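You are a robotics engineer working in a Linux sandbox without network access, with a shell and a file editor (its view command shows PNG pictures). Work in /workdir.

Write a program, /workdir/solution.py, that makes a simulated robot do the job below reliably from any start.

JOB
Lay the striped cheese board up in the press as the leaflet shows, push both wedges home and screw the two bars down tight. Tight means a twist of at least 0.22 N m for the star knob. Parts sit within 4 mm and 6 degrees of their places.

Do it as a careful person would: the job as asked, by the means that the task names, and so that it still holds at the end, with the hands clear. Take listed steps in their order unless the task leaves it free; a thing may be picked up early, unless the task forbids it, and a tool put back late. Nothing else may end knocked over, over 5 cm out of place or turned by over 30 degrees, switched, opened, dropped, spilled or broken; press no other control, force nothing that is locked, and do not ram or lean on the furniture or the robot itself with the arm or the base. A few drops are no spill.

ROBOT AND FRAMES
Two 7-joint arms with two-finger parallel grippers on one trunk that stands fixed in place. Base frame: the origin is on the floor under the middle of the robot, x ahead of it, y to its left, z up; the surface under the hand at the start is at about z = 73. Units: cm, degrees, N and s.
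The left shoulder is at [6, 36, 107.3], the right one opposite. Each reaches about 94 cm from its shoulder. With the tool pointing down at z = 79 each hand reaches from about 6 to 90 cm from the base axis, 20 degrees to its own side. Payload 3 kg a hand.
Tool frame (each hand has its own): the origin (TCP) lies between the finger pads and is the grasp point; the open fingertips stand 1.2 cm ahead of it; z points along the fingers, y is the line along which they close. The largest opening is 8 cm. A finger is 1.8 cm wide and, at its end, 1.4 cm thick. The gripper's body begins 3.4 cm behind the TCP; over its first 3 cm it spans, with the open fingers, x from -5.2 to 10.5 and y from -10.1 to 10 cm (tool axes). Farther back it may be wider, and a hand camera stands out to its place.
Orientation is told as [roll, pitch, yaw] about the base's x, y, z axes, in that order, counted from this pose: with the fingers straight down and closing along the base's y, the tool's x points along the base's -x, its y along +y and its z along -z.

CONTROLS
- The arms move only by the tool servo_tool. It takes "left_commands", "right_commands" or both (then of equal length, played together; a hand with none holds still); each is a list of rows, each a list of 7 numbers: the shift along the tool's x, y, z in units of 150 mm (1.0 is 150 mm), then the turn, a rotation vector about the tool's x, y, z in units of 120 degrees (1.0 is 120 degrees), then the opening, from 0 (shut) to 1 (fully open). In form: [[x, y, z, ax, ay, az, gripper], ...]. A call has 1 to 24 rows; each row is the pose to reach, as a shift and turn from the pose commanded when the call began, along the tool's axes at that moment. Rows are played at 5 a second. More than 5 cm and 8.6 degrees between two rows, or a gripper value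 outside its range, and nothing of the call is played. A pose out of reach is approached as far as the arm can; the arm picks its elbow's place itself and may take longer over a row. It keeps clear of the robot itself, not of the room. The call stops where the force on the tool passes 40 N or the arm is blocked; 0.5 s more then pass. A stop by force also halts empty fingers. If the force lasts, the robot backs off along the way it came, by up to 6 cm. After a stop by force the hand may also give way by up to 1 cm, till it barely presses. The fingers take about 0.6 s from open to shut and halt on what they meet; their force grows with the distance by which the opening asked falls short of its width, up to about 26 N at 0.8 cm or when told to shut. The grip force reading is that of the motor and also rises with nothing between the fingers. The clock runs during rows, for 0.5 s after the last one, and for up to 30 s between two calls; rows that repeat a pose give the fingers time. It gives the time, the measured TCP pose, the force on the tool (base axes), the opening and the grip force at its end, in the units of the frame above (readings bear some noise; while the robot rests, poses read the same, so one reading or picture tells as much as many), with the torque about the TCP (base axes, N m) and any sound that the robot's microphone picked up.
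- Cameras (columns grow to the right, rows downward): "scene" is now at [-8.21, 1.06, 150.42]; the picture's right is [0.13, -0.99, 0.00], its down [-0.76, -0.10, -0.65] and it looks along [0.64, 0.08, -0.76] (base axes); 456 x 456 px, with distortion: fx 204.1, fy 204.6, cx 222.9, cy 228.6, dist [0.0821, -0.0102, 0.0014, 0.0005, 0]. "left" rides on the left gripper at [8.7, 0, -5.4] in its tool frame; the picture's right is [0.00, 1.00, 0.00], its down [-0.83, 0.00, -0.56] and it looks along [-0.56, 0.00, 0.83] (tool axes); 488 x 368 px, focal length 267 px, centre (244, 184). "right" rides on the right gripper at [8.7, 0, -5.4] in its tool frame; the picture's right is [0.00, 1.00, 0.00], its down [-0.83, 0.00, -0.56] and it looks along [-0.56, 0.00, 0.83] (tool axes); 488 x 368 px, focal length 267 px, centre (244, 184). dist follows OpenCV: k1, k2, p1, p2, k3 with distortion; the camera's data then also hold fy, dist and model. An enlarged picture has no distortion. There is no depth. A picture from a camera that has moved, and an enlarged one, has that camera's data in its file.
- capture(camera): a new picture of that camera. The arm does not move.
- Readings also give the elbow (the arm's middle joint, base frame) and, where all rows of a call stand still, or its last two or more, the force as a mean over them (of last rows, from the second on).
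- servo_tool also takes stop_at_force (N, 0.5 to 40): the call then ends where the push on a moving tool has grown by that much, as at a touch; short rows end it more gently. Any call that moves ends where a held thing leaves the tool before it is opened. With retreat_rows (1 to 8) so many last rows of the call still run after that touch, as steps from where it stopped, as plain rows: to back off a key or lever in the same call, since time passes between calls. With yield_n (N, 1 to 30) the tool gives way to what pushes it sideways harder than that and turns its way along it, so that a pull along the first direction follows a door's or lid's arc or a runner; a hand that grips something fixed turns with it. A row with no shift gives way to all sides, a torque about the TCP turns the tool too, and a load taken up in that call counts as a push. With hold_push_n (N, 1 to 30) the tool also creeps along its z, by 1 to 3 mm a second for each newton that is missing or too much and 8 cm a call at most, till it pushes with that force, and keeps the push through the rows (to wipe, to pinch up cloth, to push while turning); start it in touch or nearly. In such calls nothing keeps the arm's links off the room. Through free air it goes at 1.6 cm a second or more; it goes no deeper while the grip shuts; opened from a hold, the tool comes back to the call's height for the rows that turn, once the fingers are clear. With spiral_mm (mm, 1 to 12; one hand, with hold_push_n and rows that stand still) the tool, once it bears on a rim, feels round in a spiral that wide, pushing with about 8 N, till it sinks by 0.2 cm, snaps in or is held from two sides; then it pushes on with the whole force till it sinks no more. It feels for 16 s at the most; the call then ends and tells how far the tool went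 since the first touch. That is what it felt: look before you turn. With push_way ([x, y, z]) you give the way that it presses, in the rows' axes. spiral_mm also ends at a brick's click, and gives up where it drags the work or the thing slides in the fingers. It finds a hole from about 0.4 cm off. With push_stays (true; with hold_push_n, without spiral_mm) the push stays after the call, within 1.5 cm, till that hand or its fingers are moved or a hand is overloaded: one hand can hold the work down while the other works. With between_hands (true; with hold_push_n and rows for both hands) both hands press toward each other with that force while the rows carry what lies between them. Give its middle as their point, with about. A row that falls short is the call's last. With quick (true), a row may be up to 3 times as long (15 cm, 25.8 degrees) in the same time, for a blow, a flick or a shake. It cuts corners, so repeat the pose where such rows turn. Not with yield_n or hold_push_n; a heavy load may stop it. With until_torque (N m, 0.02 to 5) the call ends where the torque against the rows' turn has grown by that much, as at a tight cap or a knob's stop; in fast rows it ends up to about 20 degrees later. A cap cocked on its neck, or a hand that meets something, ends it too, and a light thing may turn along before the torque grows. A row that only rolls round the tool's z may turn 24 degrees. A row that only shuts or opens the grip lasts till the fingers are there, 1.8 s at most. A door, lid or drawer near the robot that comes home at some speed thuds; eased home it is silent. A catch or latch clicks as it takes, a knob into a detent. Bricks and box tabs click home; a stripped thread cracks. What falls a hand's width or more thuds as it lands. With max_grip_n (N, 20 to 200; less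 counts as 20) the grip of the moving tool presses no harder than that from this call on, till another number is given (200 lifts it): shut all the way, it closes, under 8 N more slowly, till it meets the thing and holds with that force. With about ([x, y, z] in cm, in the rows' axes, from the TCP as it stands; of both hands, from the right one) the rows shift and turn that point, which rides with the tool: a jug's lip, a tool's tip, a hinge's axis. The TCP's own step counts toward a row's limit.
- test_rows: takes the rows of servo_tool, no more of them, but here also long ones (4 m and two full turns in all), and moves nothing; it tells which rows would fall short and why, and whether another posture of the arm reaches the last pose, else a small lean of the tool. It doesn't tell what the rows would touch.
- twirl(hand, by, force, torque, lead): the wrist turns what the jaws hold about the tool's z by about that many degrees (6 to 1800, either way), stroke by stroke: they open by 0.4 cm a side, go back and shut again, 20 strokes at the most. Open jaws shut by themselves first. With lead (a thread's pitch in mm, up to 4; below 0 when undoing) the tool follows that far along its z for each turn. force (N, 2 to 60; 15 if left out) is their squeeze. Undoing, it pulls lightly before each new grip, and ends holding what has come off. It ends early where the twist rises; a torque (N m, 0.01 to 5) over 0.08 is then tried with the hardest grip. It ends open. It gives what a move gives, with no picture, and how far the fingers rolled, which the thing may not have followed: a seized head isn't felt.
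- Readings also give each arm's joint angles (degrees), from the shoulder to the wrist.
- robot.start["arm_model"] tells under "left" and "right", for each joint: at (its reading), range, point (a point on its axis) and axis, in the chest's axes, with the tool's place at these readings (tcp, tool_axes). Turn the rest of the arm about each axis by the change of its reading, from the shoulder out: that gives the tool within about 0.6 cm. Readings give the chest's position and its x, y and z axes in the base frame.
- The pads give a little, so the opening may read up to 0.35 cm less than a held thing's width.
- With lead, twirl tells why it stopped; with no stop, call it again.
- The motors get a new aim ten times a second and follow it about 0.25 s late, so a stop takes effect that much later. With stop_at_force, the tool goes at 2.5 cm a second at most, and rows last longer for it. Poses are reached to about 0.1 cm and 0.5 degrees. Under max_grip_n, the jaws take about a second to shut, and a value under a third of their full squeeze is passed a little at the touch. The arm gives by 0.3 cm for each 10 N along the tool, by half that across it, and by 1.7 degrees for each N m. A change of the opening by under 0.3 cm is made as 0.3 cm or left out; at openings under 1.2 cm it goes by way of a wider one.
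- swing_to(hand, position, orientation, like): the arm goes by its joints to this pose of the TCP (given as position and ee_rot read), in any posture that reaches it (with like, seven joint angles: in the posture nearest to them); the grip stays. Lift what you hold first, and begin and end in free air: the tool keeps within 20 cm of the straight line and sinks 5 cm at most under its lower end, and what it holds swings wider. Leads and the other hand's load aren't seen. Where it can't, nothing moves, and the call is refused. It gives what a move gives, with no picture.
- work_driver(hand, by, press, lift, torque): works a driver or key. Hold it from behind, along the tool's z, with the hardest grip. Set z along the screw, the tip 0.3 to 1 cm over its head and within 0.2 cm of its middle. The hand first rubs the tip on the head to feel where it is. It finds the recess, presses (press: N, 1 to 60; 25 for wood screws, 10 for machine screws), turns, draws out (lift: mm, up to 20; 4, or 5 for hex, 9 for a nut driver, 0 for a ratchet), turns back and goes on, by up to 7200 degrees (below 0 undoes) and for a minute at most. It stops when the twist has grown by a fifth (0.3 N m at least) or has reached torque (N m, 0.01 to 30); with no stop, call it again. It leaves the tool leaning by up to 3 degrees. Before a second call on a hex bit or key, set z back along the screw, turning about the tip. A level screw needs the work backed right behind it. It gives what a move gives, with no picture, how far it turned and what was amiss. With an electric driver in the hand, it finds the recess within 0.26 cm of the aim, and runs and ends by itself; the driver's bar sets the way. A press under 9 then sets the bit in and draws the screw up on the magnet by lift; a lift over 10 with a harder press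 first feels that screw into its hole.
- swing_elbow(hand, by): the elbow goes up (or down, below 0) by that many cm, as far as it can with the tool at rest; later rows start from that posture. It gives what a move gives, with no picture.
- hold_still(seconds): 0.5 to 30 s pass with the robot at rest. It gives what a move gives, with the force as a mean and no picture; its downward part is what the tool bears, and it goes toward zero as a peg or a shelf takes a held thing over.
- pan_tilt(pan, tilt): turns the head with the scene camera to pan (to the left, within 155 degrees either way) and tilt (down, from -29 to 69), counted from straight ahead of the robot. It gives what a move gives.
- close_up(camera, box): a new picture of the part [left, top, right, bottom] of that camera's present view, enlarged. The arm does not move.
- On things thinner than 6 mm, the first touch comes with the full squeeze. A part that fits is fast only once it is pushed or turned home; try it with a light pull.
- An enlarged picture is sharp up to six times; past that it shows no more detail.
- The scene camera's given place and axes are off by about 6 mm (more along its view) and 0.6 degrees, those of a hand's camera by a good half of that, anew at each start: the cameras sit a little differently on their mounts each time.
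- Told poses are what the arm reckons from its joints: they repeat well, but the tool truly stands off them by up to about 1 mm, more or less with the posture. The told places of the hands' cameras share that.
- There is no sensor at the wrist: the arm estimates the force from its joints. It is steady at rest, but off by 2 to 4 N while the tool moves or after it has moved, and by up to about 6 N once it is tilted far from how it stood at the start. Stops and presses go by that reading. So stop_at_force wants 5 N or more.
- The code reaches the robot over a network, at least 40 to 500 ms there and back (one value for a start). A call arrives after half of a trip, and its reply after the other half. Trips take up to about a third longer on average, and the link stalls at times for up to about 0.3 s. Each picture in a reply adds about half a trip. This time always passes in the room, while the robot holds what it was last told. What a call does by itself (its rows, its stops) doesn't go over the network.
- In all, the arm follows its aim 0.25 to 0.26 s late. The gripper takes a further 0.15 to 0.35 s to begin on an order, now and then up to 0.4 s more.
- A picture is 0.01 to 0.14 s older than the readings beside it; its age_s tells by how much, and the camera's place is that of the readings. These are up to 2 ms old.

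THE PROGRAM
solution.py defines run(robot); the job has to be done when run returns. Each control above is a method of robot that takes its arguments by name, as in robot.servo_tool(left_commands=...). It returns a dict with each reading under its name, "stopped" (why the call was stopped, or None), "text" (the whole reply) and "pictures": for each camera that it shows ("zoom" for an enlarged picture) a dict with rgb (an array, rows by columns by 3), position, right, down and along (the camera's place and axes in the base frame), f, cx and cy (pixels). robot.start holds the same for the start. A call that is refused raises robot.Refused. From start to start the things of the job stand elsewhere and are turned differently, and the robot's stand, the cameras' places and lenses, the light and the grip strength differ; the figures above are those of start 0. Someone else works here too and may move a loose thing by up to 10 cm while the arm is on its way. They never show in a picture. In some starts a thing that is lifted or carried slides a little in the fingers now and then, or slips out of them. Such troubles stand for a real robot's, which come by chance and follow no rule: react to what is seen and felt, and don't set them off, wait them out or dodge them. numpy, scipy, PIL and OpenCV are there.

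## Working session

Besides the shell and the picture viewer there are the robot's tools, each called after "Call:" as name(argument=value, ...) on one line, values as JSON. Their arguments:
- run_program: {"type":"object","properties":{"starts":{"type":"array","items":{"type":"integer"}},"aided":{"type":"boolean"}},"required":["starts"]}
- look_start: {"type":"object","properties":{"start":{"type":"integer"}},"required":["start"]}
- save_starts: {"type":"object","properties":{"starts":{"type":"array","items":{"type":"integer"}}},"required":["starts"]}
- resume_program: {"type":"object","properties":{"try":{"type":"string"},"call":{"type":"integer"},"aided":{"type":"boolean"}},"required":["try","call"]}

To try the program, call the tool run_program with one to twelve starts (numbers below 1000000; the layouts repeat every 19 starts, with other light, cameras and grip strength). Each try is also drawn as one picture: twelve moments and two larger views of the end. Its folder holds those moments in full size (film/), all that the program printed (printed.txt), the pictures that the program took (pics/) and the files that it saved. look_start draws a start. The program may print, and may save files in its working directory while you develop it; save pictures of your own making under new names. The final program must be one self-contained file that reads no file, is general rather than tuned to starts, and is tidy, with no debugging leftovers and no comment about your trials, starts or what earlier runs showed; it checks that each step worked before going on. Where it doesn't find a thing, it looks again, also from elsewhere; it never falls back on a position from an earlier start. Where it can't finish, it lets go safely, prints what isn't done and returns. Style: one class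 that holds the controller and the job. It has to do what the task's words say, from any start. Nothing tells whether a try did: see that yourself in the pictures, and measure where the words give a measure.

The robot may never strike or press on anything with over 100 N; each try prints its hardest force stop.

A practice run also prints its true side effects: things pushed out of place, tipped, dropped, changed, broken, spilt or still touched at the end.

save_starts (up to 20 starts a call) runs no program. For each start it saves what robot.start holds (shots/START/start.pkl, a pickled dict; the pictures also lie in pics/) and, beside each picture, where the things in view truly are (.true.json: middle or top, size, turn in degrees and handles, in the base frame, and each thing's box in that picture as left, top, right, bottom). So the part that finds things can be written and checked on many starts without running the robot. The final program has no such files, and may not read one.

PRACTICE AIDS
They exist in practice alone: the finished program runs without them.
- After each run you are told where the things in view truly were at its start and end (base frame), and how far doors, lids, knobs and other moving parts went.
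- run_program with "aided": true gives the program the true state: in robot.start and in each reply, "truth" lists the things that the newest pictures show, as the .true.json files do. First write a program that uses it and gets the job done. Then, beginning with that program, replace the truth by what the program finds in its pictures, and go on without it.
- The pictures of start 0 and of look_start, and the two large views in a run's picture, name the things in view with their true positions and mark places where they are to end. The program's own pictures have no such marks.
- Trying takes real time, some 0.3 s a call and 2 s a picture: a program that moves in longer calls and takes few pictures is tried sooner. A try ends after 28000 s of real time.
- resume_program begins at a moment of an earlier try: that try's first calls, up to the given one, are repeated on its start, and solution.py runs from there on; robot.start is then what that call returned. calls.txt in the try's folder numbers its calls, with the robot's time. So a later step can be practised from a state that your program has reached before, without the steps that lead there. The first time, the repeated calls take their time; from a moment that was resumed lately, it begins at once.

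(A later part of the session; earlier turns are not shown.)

```bash
cd /workdir; cat src/00_head.py src/05_const.py src/10_geom.py src/20_shapes.py src/30_motion.py
```

```text
"""Lays up the striped cheese board in its press, wedges it and screws the two bars down.

Lengths are in cm, angles in degrees, poses are 4 x 4 matrices in the base frame. Parts are
found by fitting their drawn edges to the pictures of the hand cameras, which are first
calibrated on the press itself.
"""
import contextlib
import functools
import itertools
from collections import Counter
from types import SimpleNamespace as Record

import cv2
import numpy as np
from scipy.spatial import ConvexHull, cKDTree
from scipy.spatial.transform import Rotation

OTHER = {"left": "right", "right": "left"}
UP = np.array([0.0, 0.0, 1.0])
SIDE = {"left": 1, "right": -1}

# The robot.
FINGERS_DOWN = np.diag([-1.0, 1.0, -1.0])
CAMERA_MOUNT = np.array([[0, -0.8263, -0.5632, 8.7], [1, 0, 0, 0],
                         [0, -0.5632, 0.8263, -5.4], [0, 0, 0, 1]])
FINGERTIP = 1.22
WIDEST = 8.0
PAD_GIVE = 0.07
FOLDED, WRIST_REACH = 23.5, 71.6
MID_ROLL = -45
PARKED_JOINTS = [-22, -35, 0, 149, 0, 66, -22]

# The press, about the middle of its floor.
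FENCE = 11.2
PRESS_FOOT = 2.72
STUD_TOP = 5.2
STUDS = [(8.22, 12.27), (8.22, -12.27), (-8.22, 12.27), (-8.22, -12.27)]
LEAD = 1.25
RUN_DOWN = 1480
TWIST = 0.36

# How firmly a fit is held at its first pose, along and about the base axes.
FREE = (0, 0, 0, 0, 0, 0)
LEVEL = (0, 0, 0, 1e6, 1e6, 0)
SLIDING = (0, 0, 1e7, 1e6, 1e6, 0)
RESTING = (600, 600, 1e7, 1e6, 1e6, 20)
IN_FINGERS = (300, 3e3, 1e3, 1e3, 3, 100)
DAMPING = np.array([20, 20, 20, 0.05, 0.05, 0.05])
BENCH = 73.0
OVERHEAD = BENCH + 31

# The leaflet's order of the strips, from the plain rail to the pockets.
PATTERN = ["brown", "cream", "red", "cream", "orange", "brown",
           "orange", "cream", "red", "cream", "brown"]
COUNTS = Counter(PATTERN, wedge=2, bar=2, knob=4)
BEAMS = ("brown", "orange", "cream", "red", "bar")

# Upper faces in balanced light: log of the lightness L + 16, and a and b as shares of it.
TINTS = {"brown": (3.9, 0.15, 0.19), "orange": (4.27, 0.27, 0.49), "cream": (4.62, 0.0, 0.14),
         "red": (4.08, 0.59, 0.41), "bar": (4.47, 0.07, 0.27), "wedge": (4.19, 0.14, 0.39),
         "knob": (3.6, 0.02, -0.01)}
RAIL_COLOUR = np.array([207.0, 180.0, 142.0])
LEAST_SCORE = 0.36
SURE_SCORE = 0.58
CLEAR_SCORE = 0.7
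MOUNT_STIFFNESS = (500, 500, 200, 500, 500, 500)

def unit(v):
    return v / np.maximum(np.linalg.norm(v, axis=-1, keepdims=True), 1e-9)


def turn(vector):
    """Rotation matrix of a rotation vector in degrees."""
    return cv2.Rodrigues(np.radians(np.asarray(vector, float)))[0]


def turn_of(matrix):
    """Rotation vector, in degrees, of a rotation matrix or pose."""
    return Rotation.from_matrix(matrix[:3, :3]).as_rotvec(degrees=True)


def pose(place=(0, 0, 0), axes=None):
    result = np.eye(4)
    result[:3, 3] = place
    if axes is not None:
        result[:3, :3] = axes
    return result


def spin(vector):
    return pose(axes=turn(vector))


def inverse(frame):
    return pose(-frame[:3, :3].T @ frame[:3, 3], frame[:3, :3].T)


def carry(frame, points):
    """Points given in a frame, told in that frame's parent."""
    return np.asarray(points, float) @ frame[:3, :3].T + frame[:3, 3]


def raised(frame, height):
    return pose(UP * height) @ frame


def arccos(cosine):
    return np.degrees(np.arccos(np.clip(cosine, -1, 1)))


def angle_between(a, b):
    return arccos(unit(a) @ unit(b))


def swing(a, b):
    """The shortest rotation vector that takes one direction to another."""
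    return unit(np.cross(a, b)) * angle_between(a, b)


def turned(at, vector):
    """A pose turned on the spot by a rotation vector in its parent's axes."""
    return pose(at[:3, 3], turn(vector) @ at[:3, :3])


def close(a, b, distance, angle):
    """Whether two poses differ by less than a distance and an angle."""
    error = inverse(a) @ b
    return np.linalg.norm(error[:3, 3]) < distance and np.linalg.norm(turn_of(error)) < angle


def bearing(v):
    return np.degrees(np.arctan2(v[1], v[0]))


def wrap(angle, period=360):
    return (angle + period / 2) % period - period / 2


def corners(low, high):
    return np.array(list(itertools.product(*zip(low, high))), float)


def planes_of(points):
    """Faces (outward normal, offset) of the convex hull of some points."""
    return np.unique(ConvexHull(points).equations.round(5), axis=0)


def moved_planes(frame, planes):
    normals = planes[:, :3] @ frame[:3, :3].T
    return np.column_stack([normals, planes[:, 3] - normals @ frame[:3, 3]])


def circle(radius, count):
    angles = np.arange(count) * 2 * np.pi / count
    return np.column_stack([radius * np.cos(angles), radius * np.sin(angles)])


def edge_samples(a, b, one, other, spacing):
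    """Along an edge: each sample's point, half its extent and the normals of the two faces."""
    length = np.linalg.norm(b - a)
    count = int(max(round(length / spacing), min(4, round(length / 0.45)), 1))
    return [(a + (b - a) * (k + 0.5) / count, (b - a) / count / 2, one, other)
            for k in range(count)]


def polyhedron(points, spacing):
    """The convex shape with these corners."""
    planes, edges = planes_of(points), []
    touching = np.abs(points @ planes[:, :3].T + planes[:, 3]) < 1e-3
    for i, j in itertools.combinations(range(len(planes)), 2):
        ends = points[touching[:, i] & touching[:, j]]
        if len(ends) == 2:
            edges += edge_samples(*ends, planes[i, :3], planes[j, :3], spacing)
    return Record(edges=np.array(edges), solids=[planes], points=points)


def prism(outline, low, high, axes=(0, 1, 2), spacing=1.0):
    """An anticlockwise outline drawn out from low to high along the last of the axes."""
    ends = [np.column_stack([outline, np.full(len(outline), z)]) for z in (low, high)]
    sides = unit(np.cross(np.roll(ends[0], -1, 0) - ends[0], UP))
    edges = []
    for i, side in enumerate(sides):
        j = (i + 1) % len(sides)
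        for a, b, other in ((ends[0][i], ends[0][j], -UP), (ends[1][i], ends[1][j], UP),
                            (ends[0][i], ends[1][i], sides[i - 1])):
            edges += edge_samples(a, b, side, other, spacing)
    order = np.argsort(axes)
    points = np.vstack(ends)[:, order]
    return Record(edges=np.array(edges)[..., order], solids=[planes_of(points)], points=points)


def block(low, high, spacing=1.0):
    outline = [(low[0], low[1]), (high[0], low[1]), (high[0], high[1]), (low[0], high[1])]
    return prism(outline, low[2], high[2], spacing=spacing)


def joined(shapes):
    return Record(edges=np.vstack([s.edges for s in shapes]),
                  solids=[solid for s in shapes for solid in s.solids],
                  points=np.vstack([s.points for s in shapes]))


def hidden_by(planes, eye, points):
    """Which of the points a convex solid hides from the eye."""
    at_eye = planes[:, :3] @ eye + planes[:, 3] + 0.03
    slope = points @ planes[:, :3].T + planes[:, 3] + 0.03 - at_eye
    slope[np.abs(slope) < 1e-9] = 1e-9
    crossing = -at_eye / slope
    enter = np.where(slope < 0, crossing, 0).max(1)
    leave = np.where(slope > 0, crossing, 1).min(1)
    return np.maximum(enter, 0) < np.minimum(leave, 1)


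def project(view, points, camera=None):
    camera = view.camera if camera is None else camera
    local = (points - camera[:3, 3]) @ camera[:3, :3]
    return local[..., :2] / np.maximum(local[..., 2:], 0.05) * view.focal + view.centre


def pixels_per_cm(view, at):
    return view.focal / np.linalg.norm(view.camera[:3, 3] - at[:3, 3])


def rays(view, pixels):
    flat = (np.asarray(pixels, float) - view.centre) / view.focal
    return unit(np.concatenate([flat, np.ones_like(flat[..., :1])], -1) @ view.camera[:3, :3].T)


def on_level(view, pixels, height):
    ways, eye = rays(view, pixels), view.camera[:3, 3]
    return eye + ways * (height - eye[2]) / np.minimum(ways[..., 2:], -0.05)


def sample(image, pixels):
    """Values of an image at an array of pixels of any shape."""
    grid = np.asarray(pixels, np.float32)
    grid = grid.reshape(len(grid), -1, 2)
    values = cv2.remap(image, grid, None, cv2.INTER_LINEAR, borderMode=cv2.BORDER_REPLICATE)
    return values.reshape(pixels.shape[:-1] + image.shape[2:])


def mask_out(view, pixels):
    cv2.fillConvexPoly(view.free, cv2.convexHull(pixels.astype(np.int32)), 0)


def thinned(points, cell):
    """One of the points from each cell of a grid."""
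    cells = np.round(points / cell).astype(np.int64) @ (1 << 40, 1 << 20, 1)
    return points[np.unique(cells, return_index=True)[1]]


def off_lines(points, lines):
    """Distance of each point from each line, given by its two ends."""
    ways, offsets = lines[:, 1] - lines[:, 0], points[:, None] - lines[:, 0]
    shares = np.clip(np.sum(offsets * ways, 2) / np.sum(ways * ways, 1), 0, 1)
    return np.linalg.norm(offsets - shares[..., None] * ways, axis=2)


def room_below(planes, points, margins):
    """How far a convex solid, widened sideways by the margins, can sink onto the points."""
    slope = np.where(np.abs(planes[:, 2]) < 1e-6, 1e-6, planes[:, 2])
    widening = margins[:, None] * np.linalg.norm(planes[:, :2], axis=1)
    crossing = (widening - points @ planes[:, :3].T - planes[:, 3]) / slope
    enter, leave = crossing[:, slope < 0].max(1), crossing[:, slope > 0].min(1)
    return enter[enter < leave].min(initial=np.inf)


def levelled(at, within):
    """A pose with its z axis made plumb, if it is within so many degrees of that."""
    axis = at[:3, 2] * np.sign(at[2, 2])
    return turned(at, swing(axis, UP)) if angle_between(axis, UP) < within else at


def agreed(clouds, cell, votes):
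    """The points, one to a cell, that so many of the clouds have in common."""
    points = thinned(np.vstack(clouds), cell)
    near = [np.isfinite(cKDTree(cloud).query(points, distance_upper_bound=0.3 + cell / 2)[0])
            for cloud in clouds]
    return points[np.sum(near, 0) >= votes]

def press_shape():
    """The press about the middle of its floor: strips lie along x, the pockets are at -y."""
    shapes = [prism([(-13.68, 0), (-10.74, 0), (-11.05, 1.95), (-13.68, 1.95)],
                    -12.45, 12.45, (1, 2, 0)),
              block((-12.45, FENCE, 0), (12.45, 13.67, 1.9)),
              block((11.14, -10.74, 0), (12.45, FENCE, 1.05)),
              block((-12.45, -10.74, 0), (-11.14, FENCE, 1.05))]
    shapes += [block((x - 0.22, -11.05, 0), (x + 0.22, -10, 1.85)) for x in (-5.4, -1.2, 1.2, 5.4)]
    shapes += [prism(circle(0.39, 12) + stud, 1.9, STUD_TOP - 0.07) for stud in STUDS]
    press = joined(shapes)
    floor = [(x, y, 0) for x in range(-10, 11) for y in range(-10, 11)]
    base = block((-12.7, -14.7, -PRESS_FOOT), (12.7, 14.7, 0))
    press.skin = np.vstack([press.edges[:, 0], press.points, floor, base.edges[:, 0]])
    x, y, z = np.abs(press.edges[:, 0].T)
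    press.edges = press.edges[(z > 0.05) | ((x < 12) & (y < 13))]
    press.solids += base.solids
    return press


def part_shape(body, half, look_alikes, twins, stances, ups, offset, depth, ends=()):
    """A loose part.

    In its look-alike poses it is hard to tell from itself, in its twin poses it serves as well.
    A stance is a frame in which it can be taken from above, across y. It lies still with any of
    its ups pointing up. The offset and depth tell how far from its middle and how far below its
    top the fingertips should take it.
    """
    edges = body.edges[:, 0]
    skin = thinned(np.vstack([body.points, edges, edges * (1, 0, 1), edges * (1, 1, 0)]), 0.5)
    return Record(**vars(body), skin=skin, hull=planes_of(corners(-np.array(half), half)),
                  half=np.array(half), look_alikes=look_alikes, twins=twins, stances=stances,
                  ups=np.array(ups), offset=offset, depth=depth, ends=ends)


def bore(radius, x, z):
    """Edge samples round the mouth of a hole in the upper or lower face of a part."""
    edges = prism(circle(radius, 10)[::-1] + (x, 0), -abs(z), abs(z)).edges
    return edges[np.isclose(edges[:, 0, 2], z)]


def beam_shape(size, offset, holes=()):
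    """A strip or bar lies along x; the edges at its two ends tell it from other long things."""
    half = np.array(size) / 2
    beam = block(-half, half, 1.3)
    mouths = [bore(0.47, x, z) for x in holes for z in (-half[2], half[2])]
    beam.edges = np.vstack([beam.edges] + mouths)
    crosswise = beam.edges[np.abs(beam.edges[:, 1, 0]) < 0.3]
    ends = [Record(solids=beam.solids, edges=crosswise[crosswise[:, 0, 0] * way > 0])
            for way in (-1, 1)]
    stances = [frame for frame in QUARTER_TURNS if frame[0, 0]]
    twins = [frame for frame in stances if frame[1, 1] or half[1] == half[2]]
    ups = [frame[:3, 2] for frame in stances]
    look_alikes = [pose(), spin((90, 0, 0))]
    return part_shape(beam, half, look_alikes, twins, stances, ups, offset, 1.7, ends)


def wedge_shape():
    """The wedge stands on its thin, chamfered end; its sloped face looks along +x."""
    layers = ((-1.55, 1.55, 1.8, 2.3), (-1.55, 0.9, 1.8, -2.0), (-1.35, 0.66, 1.6, -2.3))
    wedge = polyhedron(np.array([(x, y, z) for back, front, half, z in layers
                                 for x in (back, front) for y in (-half, half)]), 0.55)
    core = pose((-0.17, 0, 0), turn((0, 4.1, 0)))
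    look_alikes = [core @ frame @ inverse(core) for frame in QUARTER_TURNS if frame[2, 2]]
    ups = [-face[:3] for face in wedge.solids[0] if np.abs(face[:3]).max() > 0.95]
    return part_shape(wedge, (1.55, 1.8, 2.3), look_alikes, [pose()], QUARTER_TURNS, ups, 0, 1.9)


def knob_shape():
    """The knob stands on its hub, with a lobe along x."""
    star = circle(1, 36) * (1.8 + 0.185 * np.cos(np.arange(36) * np.pi / 3))[:, None]
    head = prism(star, 0.08, 0.98, spacing=2)
    head.solids = prism(circle(1.6, 12), 0.08, 0.98).solids
    head.edges = head.edges[np.abs(head.edges[:, 1, 2]) < 0.01]
    knob = joined([head, prism(circle(0.9, 12), -1.15, 0.08)])
    knob.edges = np.vstack([knob.edges, bore(0.39, 0, -1.15)])
    twins = [spin(UP * yaw) for yaw in range(0, 360, 60)]
    stances = [spin(UP * yaw) @ spin((0, pitch, 0)) for pitch in range(0, 360, 90)
               for yaw in range(0, 360, 30 if pitch % 180 else 60)]
    look_alikes = [pose(), pose(1.06 * UP, turn((180, 0, 0)))]
    ups = [UP, -UP] + [turn(UP * yaw) @ turn((roll, 0, 0)) @ UP
                       for roll in (51, 72, 93) for yaw in range(0, 360, 30)]
    return part_shape(knob, (1.9, 1.78, 1.15), look_alikes, twins, stances, ups, 0, 1.5)


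def hand_pieces(opening):
    """Corners, in the tool's frame, of the convex pieces of a hand: four of fingers, then more."""
    def slabs(*layers):
        return np.vstack([corners((-x, low, z), (x, high, z)) for x, low, high, z in layers])

    pad = opening / 2
    finger = [slabs((0.9, pad, pad + 1.4, FINGERTIP), (0.9, pad, pad + 1.4, -0.6)),
              slabs((1, pad + 0.6, pad + 1.4, -0.6), (1.1, pad + 0.6, pad + 2.55, -2.6),
                    (1.1, pad + 0.6, pad + 2.55, -3.4))]
    return finger + [piece * (1, -1, 1) for piece in finger] + [
        slabs((1.6, -9.2, 9.2, -3.4), (2.2, -10.2, 10.2, -4.6), (3, -10.4, 10.4, -10.5)),
        corners((-5.4, -2, -8.5), (-2, 2, -4.3)),
        np.array([(x, y, z) for y in (-2.2, 2.2) for x, z in (
            (3, -9), (7.4, -6), (9.7, -4.7), (11.4, -7.2), (11.4, -9), (3, -13))]),
        prism(circle(4.9, 8), -17, -10.5).points, prism(circle(8, 8), -31, -17).points]


@functools.lru_cache(None)
def hand_shape(opening):
    pieces = hand_pieces(opening)
    return Record(solids=[(piece, planes_of(piece)) for piece in pieces],
                  fingers=np.vstack(pieces[:4]), body=np.vstack(pieces[4:7]))


QUARTER_TURNS = [pose(axes=axes) for axes in Rotation.create_group("O").as_matrix().round()]
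PRESS = press_shape()
WIDE, NARROW = beam_shape((22, 2.2, 2.2), 4.5), beam_shape((22, 1.4, 2.2), 4.5)
BAR = beam_shape((27.2, 2.6, 2.4), 6.2, holes=(-12.27, 12.27))
WEDGE, KNOB = wedge_shape(), knob_shape()
SHAPES = {"brown": WIDE, "orange": WIDE, "cream": NARROW, "red": NARROW,
          "bar": BAR, "wedge": WEDGE, "knob": KNOB}

class CheeseBoardJob:
    """Controls both arms and does the job."""

    def __init__(self, robot):
        self.robot = robot
        self.reading = robot.start
        self.opening = {hand: min(robot.start[hand + "_gripper_width"], WIDEST) for hand in SIDE}
        chest = pose(robot.start["chest position"], np.transpose(robot.start["chest axes"]))
        self.shoulder = {hand: carry(chest, (6, 36 * side, 0)) for hand, side in SIDE.items()}
        self.whole_picture = {hand: robot.capture(camera=hand)["pictures"][hand] for hand in SIDE}
        self.mount_error = {}
        self.balance = {}
        self.press = self.ground = self.ground_tree = self.far_edge = self.clutter = None
        self.loose, self.seated = [], []
        self.held = self.stray = self.lost = None
        self.chance = np.random.default_rng(0)

    # ---------------------------------------------------------------- moving

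    def tool(self, hand):
        axes = Rotation.from_euler("xyz", self.reading[hand + "_ee_rot"], degrees=True)
        return pose(self.reading[hand + "_position"], axes.as_matrix() @ FINGERS_DOWN)

    def width(self, hand):
        return self.reading[hand + "_gripper_width"]

    def force(self, hand):
        return np.array(self.reading[hand + "_force"])

    @staticmethod
    def hand_pose(place, yaw, lean=(0, 0, 0)):
        """Fingers down, turned by yaw, then leant by a level rotation vector."""
        return pose(place, turn(lean) @ turn(UP * yaw) @ FINGERS_DOWN)

    def heading(self, hand, tool, near=MID_ROLL):
        """A pose's yaw, unwound as the last joint has to take it, its lean and that joint."""
        lean = swing(-UP, tool[:3, 2])
        yaw = bearing(-turn(-lean) @ tool[:3, 0])
        outward = bearing(tool[:3, 3] - 20.7 * tool[:3, 2] - self.shoulder[hand])
        joint = wrap(SIDE[hand] * (yaw - outward) - near) + near
        return outward + SIDE[hand] * joint, lean, joint

    def winding(self, hand, tool):
        """How far a pose takes the last joint from the middle of its range."""
        return abs(self.heading(hand, tool)[2] - MID_ROLL)

    def stretch(self, hand, tool):
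        """How far the wrist has to be from the shoulder for a pose."""
        flange = tool[:3, 3] - 20.7 * tool[:3, 2] - self.shoulder[hand]
        along = flange @ tool[:3, 2]
        return np.hypot(along, np.linalg.norm(flange - along * tool[:3, 2]) - 8.8)

    def line(self, hand, start, goal, step=4.0):
        """Poses from start to goal, a row apart; a wide turn goes the way the last joint can."""
        roll = self.reading[hand + "_joint angles"][6]
        yaw_a, lean_a, joint = self.heading(hand, start, roll)
        shift = goal[:3, 3] - start[:3, 3]
        slight = close(raised(start, shift[2]), goal, 15, 30)
        yaw_b, lean_b, _ = self.heading(hand, goal, joint if slight else MID_ROLL)
        angle = abs(yaw_b - yaw_a) + np.linalg.norm(lean_b - lean_a)
        count = 1 + int(max(np.linalg.norm(shift) / step, angle / min(8.4, 6 + step / 2, 6 * step)))
        return [self.hand_pose(start[:3, 3] + shift * k, yaw_a + (yaw_b - yaw_a) * k,
                               lean_a + (lean_b - lean_a) * k)
                for k in np.arange(1, count + 1) / count]

    def play(self, hand, poses, **options):
        """Runs through the poses; False if the robot stopped or fell short on the way."""
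        while poses:
            poses = self.line(hand, self.tool(hand), poses[0], 4.8) + poses[1:]
            now, poses = poses[:24], poses[24:]
            steps = [inverse(self.tool(hand)) @ goal for goal in now]
            rows = [np.r_[s[:3, 3] / 15, turn_of(s) / 120, self.opening[hand] / WIDEST].tolist()
                    for s in steps]
            self.reading = self.robot.servo_tool(**{hand + "_commands": rows}, **options)
            if self.reading["stopped"] or not close(self.tool(hand), now[-1], 1.0, 3):
                return False
        return True

    def move(self, hand, goal, step=4.0, **options):
        return self.play(hand, self.line(hand, self.tool(hand), goal, step), **options)

    def settle(self, hand, goal):
        """Goes to a pose in free air and takes out what error is left."""
        for _ in range(3):
            if not close(self.tool(hand), goal, 0.04, 0.18):
                self.move(hand, goal, 1.5)
        if not close(self.tool(hand), goal, 0.3, 1.5):
            raise InterruptedError(f"the {hand} arm falls short")

    def jaws(self, hand, opening, **options):
        self.opening[hand] = float(np.clip(opening, 0, WIDEST))
        self.play(hand, [self.tool(hand)] * 3, **options)

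    def rest(self, hand, goal):
        """Goes to a pose in free air and waits for the picture to stand still."""
        return self.play(hand, self.line(hand, self.tool(hand), goal) + [goal])

    def within_reach(self, hand, tool, spare=2.0):
        """The pose, moved toward the shoulder or away from it as far as it has to be."""
        inward = unit((self.shoulder[hand] - tool[:3, 3]) * (1, 1, 0))
        stretch = self.stretch(hand, tool)
        return pose(inward * (stretch - np.clip(stretch, FOLDED + spare, WRIST_REACH - spare))) @ tool
```

```bash
cd /workdir; cat src/40_see.py src/45_press.py src/48_relief.py
```

```text
    # ---------------------------------------------------------------- seeing

    def picture(self, hand, around=None):
        """A view from a hand's camera, enlarged about the given points if there are any."""
        if around is None:
            return self.view_of(self.robot.capture(camera=hand)["pictures"][hand], hand)
        whole = self.whole_picture[hand]
        size = np.array(whole["rgb"].shape[1::-1])
        lens = Record(focal=whole["f"], centre=np.array([whole["cx"], whole["cy"]]))
        pixels = np.clip(project(lens, around, self.tool(hand) @ CAMERA_MOUNT), 0, size)
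        half = size / 2 * np.clip((np.ptp(pixels, axis=0) / size).max(), 0.45, 1)
        middle = np.clip((pixels.min(0) + pixels.max(0)) / 2, half, size - half)
        box = np.r_[middle - half, middle + half].round().astype(int).tolist()
        return self.view_of(self.robot.close_up(camera=hand, box=box)["pictures"]["zoom"], hand)

    def view_of(self, picture, hand=None):
        """A picture in Lab colours with its camera and a mask of what the fingers leave free."""
        told = pose(picture["position"],
                    np.transpose([picture["right"], picture["down"], picture["along"]]))
        error = self.mount_error.get(hand, pose())
        rgb = np.asarray(picture["rgb"], np.float32) / 255
        balanced = np.clip(rgb * np.float32(self.balance.get(hand, 1)), 0, 1)
        view = Record(picture=picture, told=told, camera=told @ error, focal=picture["f"],
                      centre=np.array([picture["cx"], picture["cy"]]) - 0.5,
                      lab=cv2.GaussianBlur(cv2.cvtColor(balanced, cv2.COLOR_RGB2Lab), (0, 0), 0.7),
                      free=np.zeros(rgb.shape[:2], np.uint8), grain=None)
        view.free[3:-3, 3:-3] = 1
        for side in (-1, 1) if hand else ():
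            pad = self.width(hand) / 2
            finger = np.vstack([corners((-1.1, pad - 0.1, -1), (1.05, pad + 1.5, 1.3)),
                                corners((-1.3, pad, -4), (1.3, pad + 2.9, -3))]) * (1, side, 1)
            mask_out(view, project(view, finger, CAMERA_MOUNT @ error))
        return view

    @staticmethod
    def in_sight(view, points, blockers=()):
        eye = view.camera[:3, 3]
        seen = sample(view.free, project(view, points)) > 0
        seen &= (points - eye) @ view.camera[:3, 2] > 2
        for planes in blockers:
            seen &= ~hidden_by(planes, eye, points)
        return seen

    def visible_edges(self, view, shape, at, blockers=()):
        """The shape's outline and sharp edges that the view should show."""
        eye = carry(inverse(at), view.camera[:3, 3])
        points, _, one, other = shape.edges.transpose(1, 0, 2)
        facing = [np.sum(normals * (eye - points), 1) > 0 for normals in (one, other)]
        shown = (facing[0] != facing[1]) | (facing[0] & (np.sum(one * other, 1) < 0.6))
        for planes in shape.solids:
            shown &= ~hidden_by(planes, eye, points)
        return shape.edges[shown & self.in_sight(view, carry(at, points), blockers)]

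    @staticmethod
    def match_edges(view, edges, at, reach):
        """Looks up to reach pixels across each edge sample for a step in colour."""
        start, middle, end = (project(view, carry(at, edges[:, 0] + k * edges[:, 1]))
                              for k in (-1, 0, 1))
        across = unit(end - start)[:, ::-1] * (1, -1)
        offsets = np.arange(-round(2 * reach) - 3, round(2 * reach) + 4) / 2
        grid = (middle[:, None, None] + across[:, None, None] * offsets[:, None, None]
                + (end - start)[:, None, None] * np.linspace(-0.35, 0.35, 4)[:, None])
        profile = sample(view.lab, grid).sum(2) / 4
        steps = np.linalg.norm(profile[:, 2:] - profile[:, :-2], axis=2)
        before, peak, after, offsets = steps[:, :-2], steps[:, 1:-1], steps[:, 2:], offsets[2:-2]
        strength = (peak >= after) * (peak > before) * peak ** 2 / (peak ** 2 + 2.0 ** 2)
        best = np.arange(len(edges)), np.argmax(strength * np.exp(-1.2 * (offsets / reach) ** 2), 1)
        bend = np.minimum(before[best] - 2 * peak[best] + after[best], -1e-6)
        offset = offsets[best[1]] + np.clip(0.25 * (before[best] - after[best]) / bend, -0.3, 0.3)
        return Record(across=across, offset=offset, strength=strength[best])

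    @staticmethod
    def edge_slopes(view, points, across, frame):
        """Pixels by which points move across their edges per cm and degree of a frame's motion."""
        local = carry(inverse(view.camera), points)
        slope = np.column_stack([across, -np.sum(across * local[:, :2], 1) / local[:, 2]])
        slope = (slope * view.focal / local[:, 2:]) @ view.camera[:3, :3].T @ frame[:3, :3]
        return np.hstack([slope, np.radians(np.cross(carry(inverse(frame), points), slope))])

    def fit(self, views, shape, at, reach=0.6, stiffness=FREE, blockers=(), rounds=7):
        """Draws a shape onto the edges in the views from up to reach cm away.

        The stiffness holds it back, along and about the base axes, at the pose it came with.
        """
        travel, stiffness, sights = np.zeros(6), np.array(stiffness, float), []
        for count in range(rounds):
            if count % 3 == 0:
                sights = [(view, self.visible_edges(view, shape, at, blockers)) for view in views]
            normal, pull = np.diag(stiffness + DAMPING), -stiffness * travel
            for view, edges in sights:
                if len(edges) < 4:
                    continue
                scale = pixels_per_cm(view, at)
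                least = max(2, 0.11 * scale)
                pixels = least * max(reach * scale / least, 1) ** max(1 - count / (rounds - 1.5), 0)
                found = self.match_edges(view, edges, at, pixels)
                weight = found.strength / (1 + (2.5 * found.offset / pixels) ** 2)
                slopes = self.edge_slopes(view, carry(at, edges[:, 0]), found.across,
                                          pose(at[:3, 3]))
                normal += slopes.T @ (slopes * weight[:, None])
                pull += slopes.T @ (weight * found.offset)
            step = np.linalg.solve(normal, pull)
            travel += step
            at = pose(at[:3, 3] + step[:3], turn(step[3:]) @ at[:3, :3])
        return at

    def support(self, views, shape, at, blockers=()):
        """The share, 0 to 1, of the shape's visible edges that the views do show."""
        shares = [np.zeros(4)]
        for view in views:
            edges = self.visible_edges(view, shape, at, blockers)
            if len(edges):
                slack = max(1.3, 0.11 * pixels_per_cm(view, at))
                found = self.match_edges(view, edges, at, 2 * slack)
                shares.append(found.strength * np.exp(-(found.offset / slack) ** 2))
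        return np.concatenate(shares).mean()

    @staticmethod
    def grain(view, blur):
        """Edges that stand out in a view, as the cosine and sine of twice their angle."""
        if view.grain is None:
            right, down = (cv2.Sobel(view.lab, -1, *way, scale=0.125) for way in ((1, 0), (0, 1)))
            doubled = np.dstack([np.sum(right ** 2 - down ** 2, 2), np.sum(2 * right * down, 2)])
            strongest = cv2.dilate(np.linalg.norm(doubled, axis=2), np.ones((5, 5)))
            view.grain = np.int8(127 * doubled * (view.free / (strongest + 2.0 ** 2))[..., None])
        grain = view.grain * np.float32(np.hypot(blur, 0.8) / 0.8 / 127)
        return cv2.GaussianBlur(grain, (0, 0), blur) - cv2.blur(grain, (2 * round(5 * blur) + 1,) * 2)

    def hunt(self, views, shape, guesses, span, step, keep, blockers=(), frame=None):
        """Shifts each guessed pose over a grid; gives the few poses that meet most edges."""
        shifts = np.array(list(itertools.product(
            *(np.arange(-round(s / step), round(s / step) + 1) * step for s in span))))
        if frame is not None:
            shifts = shifts @ frame[:3, :3].T
        grains = [self.grain(view, max(0.7 * step * pixels_per_cm(view, guesses[0]), 0.8))
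                  for view in views]
        found = []
        for guess in guesses:
            total, count = np.zeros(len(shifts)), 20
            for view, grain in zip(views, grains):
                edges = self.visible_edges(view, shape, guess, blockers)[::2]
                if len(edges) == 0:
                    continue
                points = carry(guess, edges[:, 0])
                u, v = unit(project(view, carry(guess, edges[:, 0] + edges[:, 1]))
                            - project(view, points)).T
                local = (np.float32(carry(inverse(view.camera), points))[:, None]
                         + np.float32(shifts @ view.camera[:3, :3]))
                pixels = local[..., :2] * (view.focal / local[..., 2:]) + np.float32(view.centre)
                total += np.einsum("esk,ke->s", sample(grain, pixels),
                                   np.float32([v * v - u * u, -2 * u * v]))
                count += len(edges)
            found.append((total.max() / count, pose(shifts[total.argmax()]) @ guess))
        return [at for _, at in sorted(found, key=lambda pair: -pair[0])[:keep]]

    # ---------------------------------------------------------------- the press and the cameras

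    @staticmethod
    def level_grid(low, high, cell, height):
        x, y = np.meshgrid(np.arange(low[0], high[0], cell), np.arange(low[1], high[1], cell),
                           indexing="ij")
        return np.dstack([x, y, np.full_like(x, height, float)])

    def spot_press(self):
        """Finds the press roughly, as a white square in a wooden frame, with the head camera."""
        for pan in (None, 0, 25, -25):
            if pan is not None:
                self.reading = self.robot.pan_tilt(pan=pan, tilt=46)
            whole = self.view_of(self.robot.capture(camera="scene")["pictures"]["scene"])
            area = corners((40, -42, BENCH), (100, 42, BENCH)) @ turn(UP * (pan or 0)).T
            pixels = np.clip(project(whole, area), 0, whole.free.shape[::-1])
            box = np.r_[pixels.min(0), pixels.max(0)].astype(int).tolist()
            view = self.view_of(self.robot.close_up(camera="scene", box=box)["pictures"]["zoom"])
            grid = self.level_grid((20, -70), (110, 70), 1.0, BENCH + 4)
            lab = sample(view.lab, project(view, grid))
            white = lab[..., 0] - 2 * lab[..., 2]
            frame = [np.roll(cv2.blur(white, size), shift, axis)
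                     for axis, size in ((0, (19, 1)), (1, (1, 19))) for shift in (-12, 12)]
            score = cv2.blur(white, (17, 17)) - np.max(frame, 0)
            middle = grid[np.unravel_index(score.argmax(), score.shape)]
            guesses = [pose(middle, turn(UP * yaw)) for yaw in range(0, 360, 4)]
            found = [self.fit([view], PRESS, at, 0.8, SLIDING)
                     for at in self.hunt([view], PRESS, guesses, (3, 3, 0), 0.5, 6)]
            best = max(found, key=lambda at: self.support([view], PRESS, at))
            if score.max() > 10 and self.support([view], PRESS, best) > 0.35:
                return best
        raise RuntimeError("the press is nowhere to be seen")

    def circle_press(self, hand):
        """Pictures of the press from all round."""
        views = []
        for yaw, pitch, distance in ((180, 22, 31), (135, 0, 32), (90, -15, 29), (90, 12, 27),
                                     (45, 0, 30), (0, 12, 30), (0, -20, 31), (-40, 0, 32)):
            tool = self.hand_pose((0, 0, 0), -yaw * SIDE[hand]) @ spin((0, pitch, 0))
            tool[:3, 3] = self.press[:3, 3] - tool[:3, :3] @ (
                CAMERA_MOUNT[:3, 3] + distance * np.array([-0.42, 0, 0.91]))
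            self.rest(hand, self.within_reach(hand, tool))
            views.append(self.picture(hand))
        return views

    def calibrate(self, hand, ring, others):
        """Learns from the press how this hand's camera sits on its mount and shows colours."""
        self.solve_mount(hand, ring, others)
        rails = carry(self.press, [(x, y, 1.9) for x in range(-6, 7) for y in (-12.4, 12.4)]
                      + [(x, y, 1.05) for y in range(-8, 9, 2) for x in (-11.8, 11.8)])
        colours = np.vstack([sample(np.float32(view.picture["rgb"]), project(view, rails))[
            self.in_sight(view, rails)] for view in ring + others])
        wood = np.median(colours, 0)
        self.balance[hand] = RAIL_COLOUR / wood * wood.mean() / RAIL_COLOUR.mean()

    def solve_mount(self, hand, ring, others):
        """Fits the camera's error and the press: first to each view's own find, then to edges."""
        guesses = [self.press @ spin(UP * yaw) for yaw in (0, 90, 180, 270)]
        guess = self.hunt(ring, PRESS, guesses, (3.5, 3.5, 1), 0.5, 1)[0]
        views = ring + [view for view in others
                        if self.in_sight(view, carry(guess, PRESS.points)).mean() > 0.4]
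        finds = []
        for view in views:
            near = [guess @ spin(UP * yaw) for yaw in (-3, -1.5, 0, 1.5, 3)]
            at = self.hunt([view], PRESS, near, (1.6, 1.6, 0.6), 0.2, 1)[0]
            finds.append(self.fit([view], PRESS, at, 0.3))
        press, error = guess, pose()
        for reach in (0, 0, 0, 0, 0, 0, 0, 4, 3, 3, 2.5, 2, 2, 2, 2, 2):
            normal = np.diag(np.r_[MOUNT_STIFFNESS, DAMPING + LEVEL])
            pull = np.r_[-np.r_[error[:3, 3], turn_of(error)] * MOUNT_STIFFNESS, FREE]
            for view, find in zip(views, finds):
                edges = self.visible_edges(view, PRESS, press)
                found = self.match_edges(view, edges, press, reach or 2)
                points = carry(press, edges[:, 0])
                if not reach:
                    seen = project(view, carry(find, edges[:, 0]), view.told)
                    found.offset = np.sum((seen - project(view, points)) * found.across, 1)
                    found.strength = 1
                weight = found.strength / (1 + (found.offset / (reach / 3 or 2)) ** 2)
                slopes = np.hstack([-self.edge_slopes(view, points, found.across, view.camera),
                                    self.edge_slopes(view, points, found.across, press)])
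                normal += slopes.T @ (slopes * weight[:, None])
                pull += slopes.T @ (weight * found.offset)
            step = np.linalg.solve(normal, pull)
            error = error @ pose(step[:3], turn(step[3:6]))
            press = press @ pose(step[6:9], turn(UP * step[11]))
            for view in ring + others:
                view.camera = view.told @ error
            if reach == 2.5:
                press = max((press, press @ spin(UP * 180)),
                            key=lambda at: self.support(views, PRESS, at))
        quality = self.support(views, PRESS, press)
        self.log("calibrated", hand, len(views), press[:3, 3], turn_of(press)[2], error[:3, 3], turn_of(error), quality)  # DEV
        if quality < 0.4:
            raise RuntimeError(f"the {hand} camera does not make out the press")
        self.press, self.mount_error[hand] = press, error

    # ---------------------------------------------------------------- the relief of the bench

    def half_bench(self, hand, shift=0):
        """The rows and columns of places from which a hand sees its half of the bench."""
        x, y = self.press[:2, 3]
        return (x + np.array([12, -4 - shift, -22 - 2 * shift]),
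                y + SIDE[hand] * (np.arange(4, 50, 7) + shift))

    def overfly(self, hand, rows, columns):
        """Overlapping pictures of the bench, taken along a zigzag."""
        views, farthest = [], self.press[0, 3] + 12
        for row, x in enumerate(np.clip(rows, 30, farthest)):
            for stop, y in enumerate(columns[::-1 if row % 2 else 1]):
                tool = self.hand_pose((x + 2.5 * (-1) ** stop, y, OVERHEAD), 0,
                                      (0, 0.41 * (farthest - x), 0))
                self.rest(hand, self.within_reach(hand, tool))
                views.append(self.picture(hand))
        return views

    @staticmethod
    def texture(view):
        """The fine detail of a view at half size, with the same contrast everywhere."""
        small = cv2.resize(view.lab, None, fx=0.5, fy=0.5, interpolation=cv2.INTER_AREA)
        fine = small - cv2.GaussianBlur(small, (0, 0), 2.5)
        fine /= np.sqrt(cv2.blur(np.sum(fine ** 2, 2), (5, 5)) + 0.7 ** 2)[..., None]
        return fine * cv2.erode(view.free, np.ones((9, 9)))[::2, ::2, None]

    def sweep_heights(self, view, others):
        """For every other pixel, the height at which the other views agree with it, or NaN."""
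        own, *textures = (self.texture(v) for v in [view] + others)
        marks = np.float32([(60, 10), (180, 10), (180, 90), (60, 90)])
        eye = view.camera[2, 3]
        levels = eye - 1 / np.linspace(1 / (eye - BENCH + 3), 1 / 8, 110)
        likeness = []
        for level in levels:
            points = on_level(view, 2 * marks + 0.5, level)
            warped = sum(cv2.warpPerspective(texture, cv2.getPerspectiveTransform(
                np.float32(project(other, points) - 0.5) / 2, marks), own.shape[1::-1])
                for other, texture in zip(others, textures))
            likeness.append(cv2.blur(cv2.transform(warped * own, np.ones((1, 3))), (7, 7)))
        best, peak = np.argmax(likeness, 0), np.max(likeness, 0)
        rival = np.max([layer * (np.abs(best - k) > 3) for k, layer in enumerate(likeness)], 0)
        return np.where((peak > 1.1) & (rival < 0.7 * peak) & (best > 0), np.float32(levels)[best], np.nan)

    def relief(self, views):
        """Points on the edges of things, where several views agree, and on all surfaces seen."""
        edges, surfaces = [], []
        for view in views:
            near = sorted(views, key=lambda v: np.linalg.norm(v.camera[:3, 3] - view.camera[:3, 3]))
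            view.heights = self.sweep_heights(view, near[1:4])
            slope = np.sqrt(sum(np.sum(cv2.Sobel(view.lab, -1, *way) ** 2, 2)
                                for way in ((1, 0), (0, 1))))
            sharp = (slope > 0.6 * cv2.dilate(slope, np.ones((19, 19))))[::2, ::2]
            rows, columns = np.nonzero(np.isfinite(view.heights))
            pixels = 2 * np.column_stack([columns, rows])
            points = on_level(view, pixels, view.heights[rows, columns, None])
            steep = rays(view, pixels)[:, 2] < -0.25
            edges.append(thinned(points[steep & sharp[rows, columns]], 0.4))
            surfaces.append(thinned(points[steep], 0.9))
        return agreed(edges, 0.4, 3), agreed(surfaces, 0.9, 2)
```

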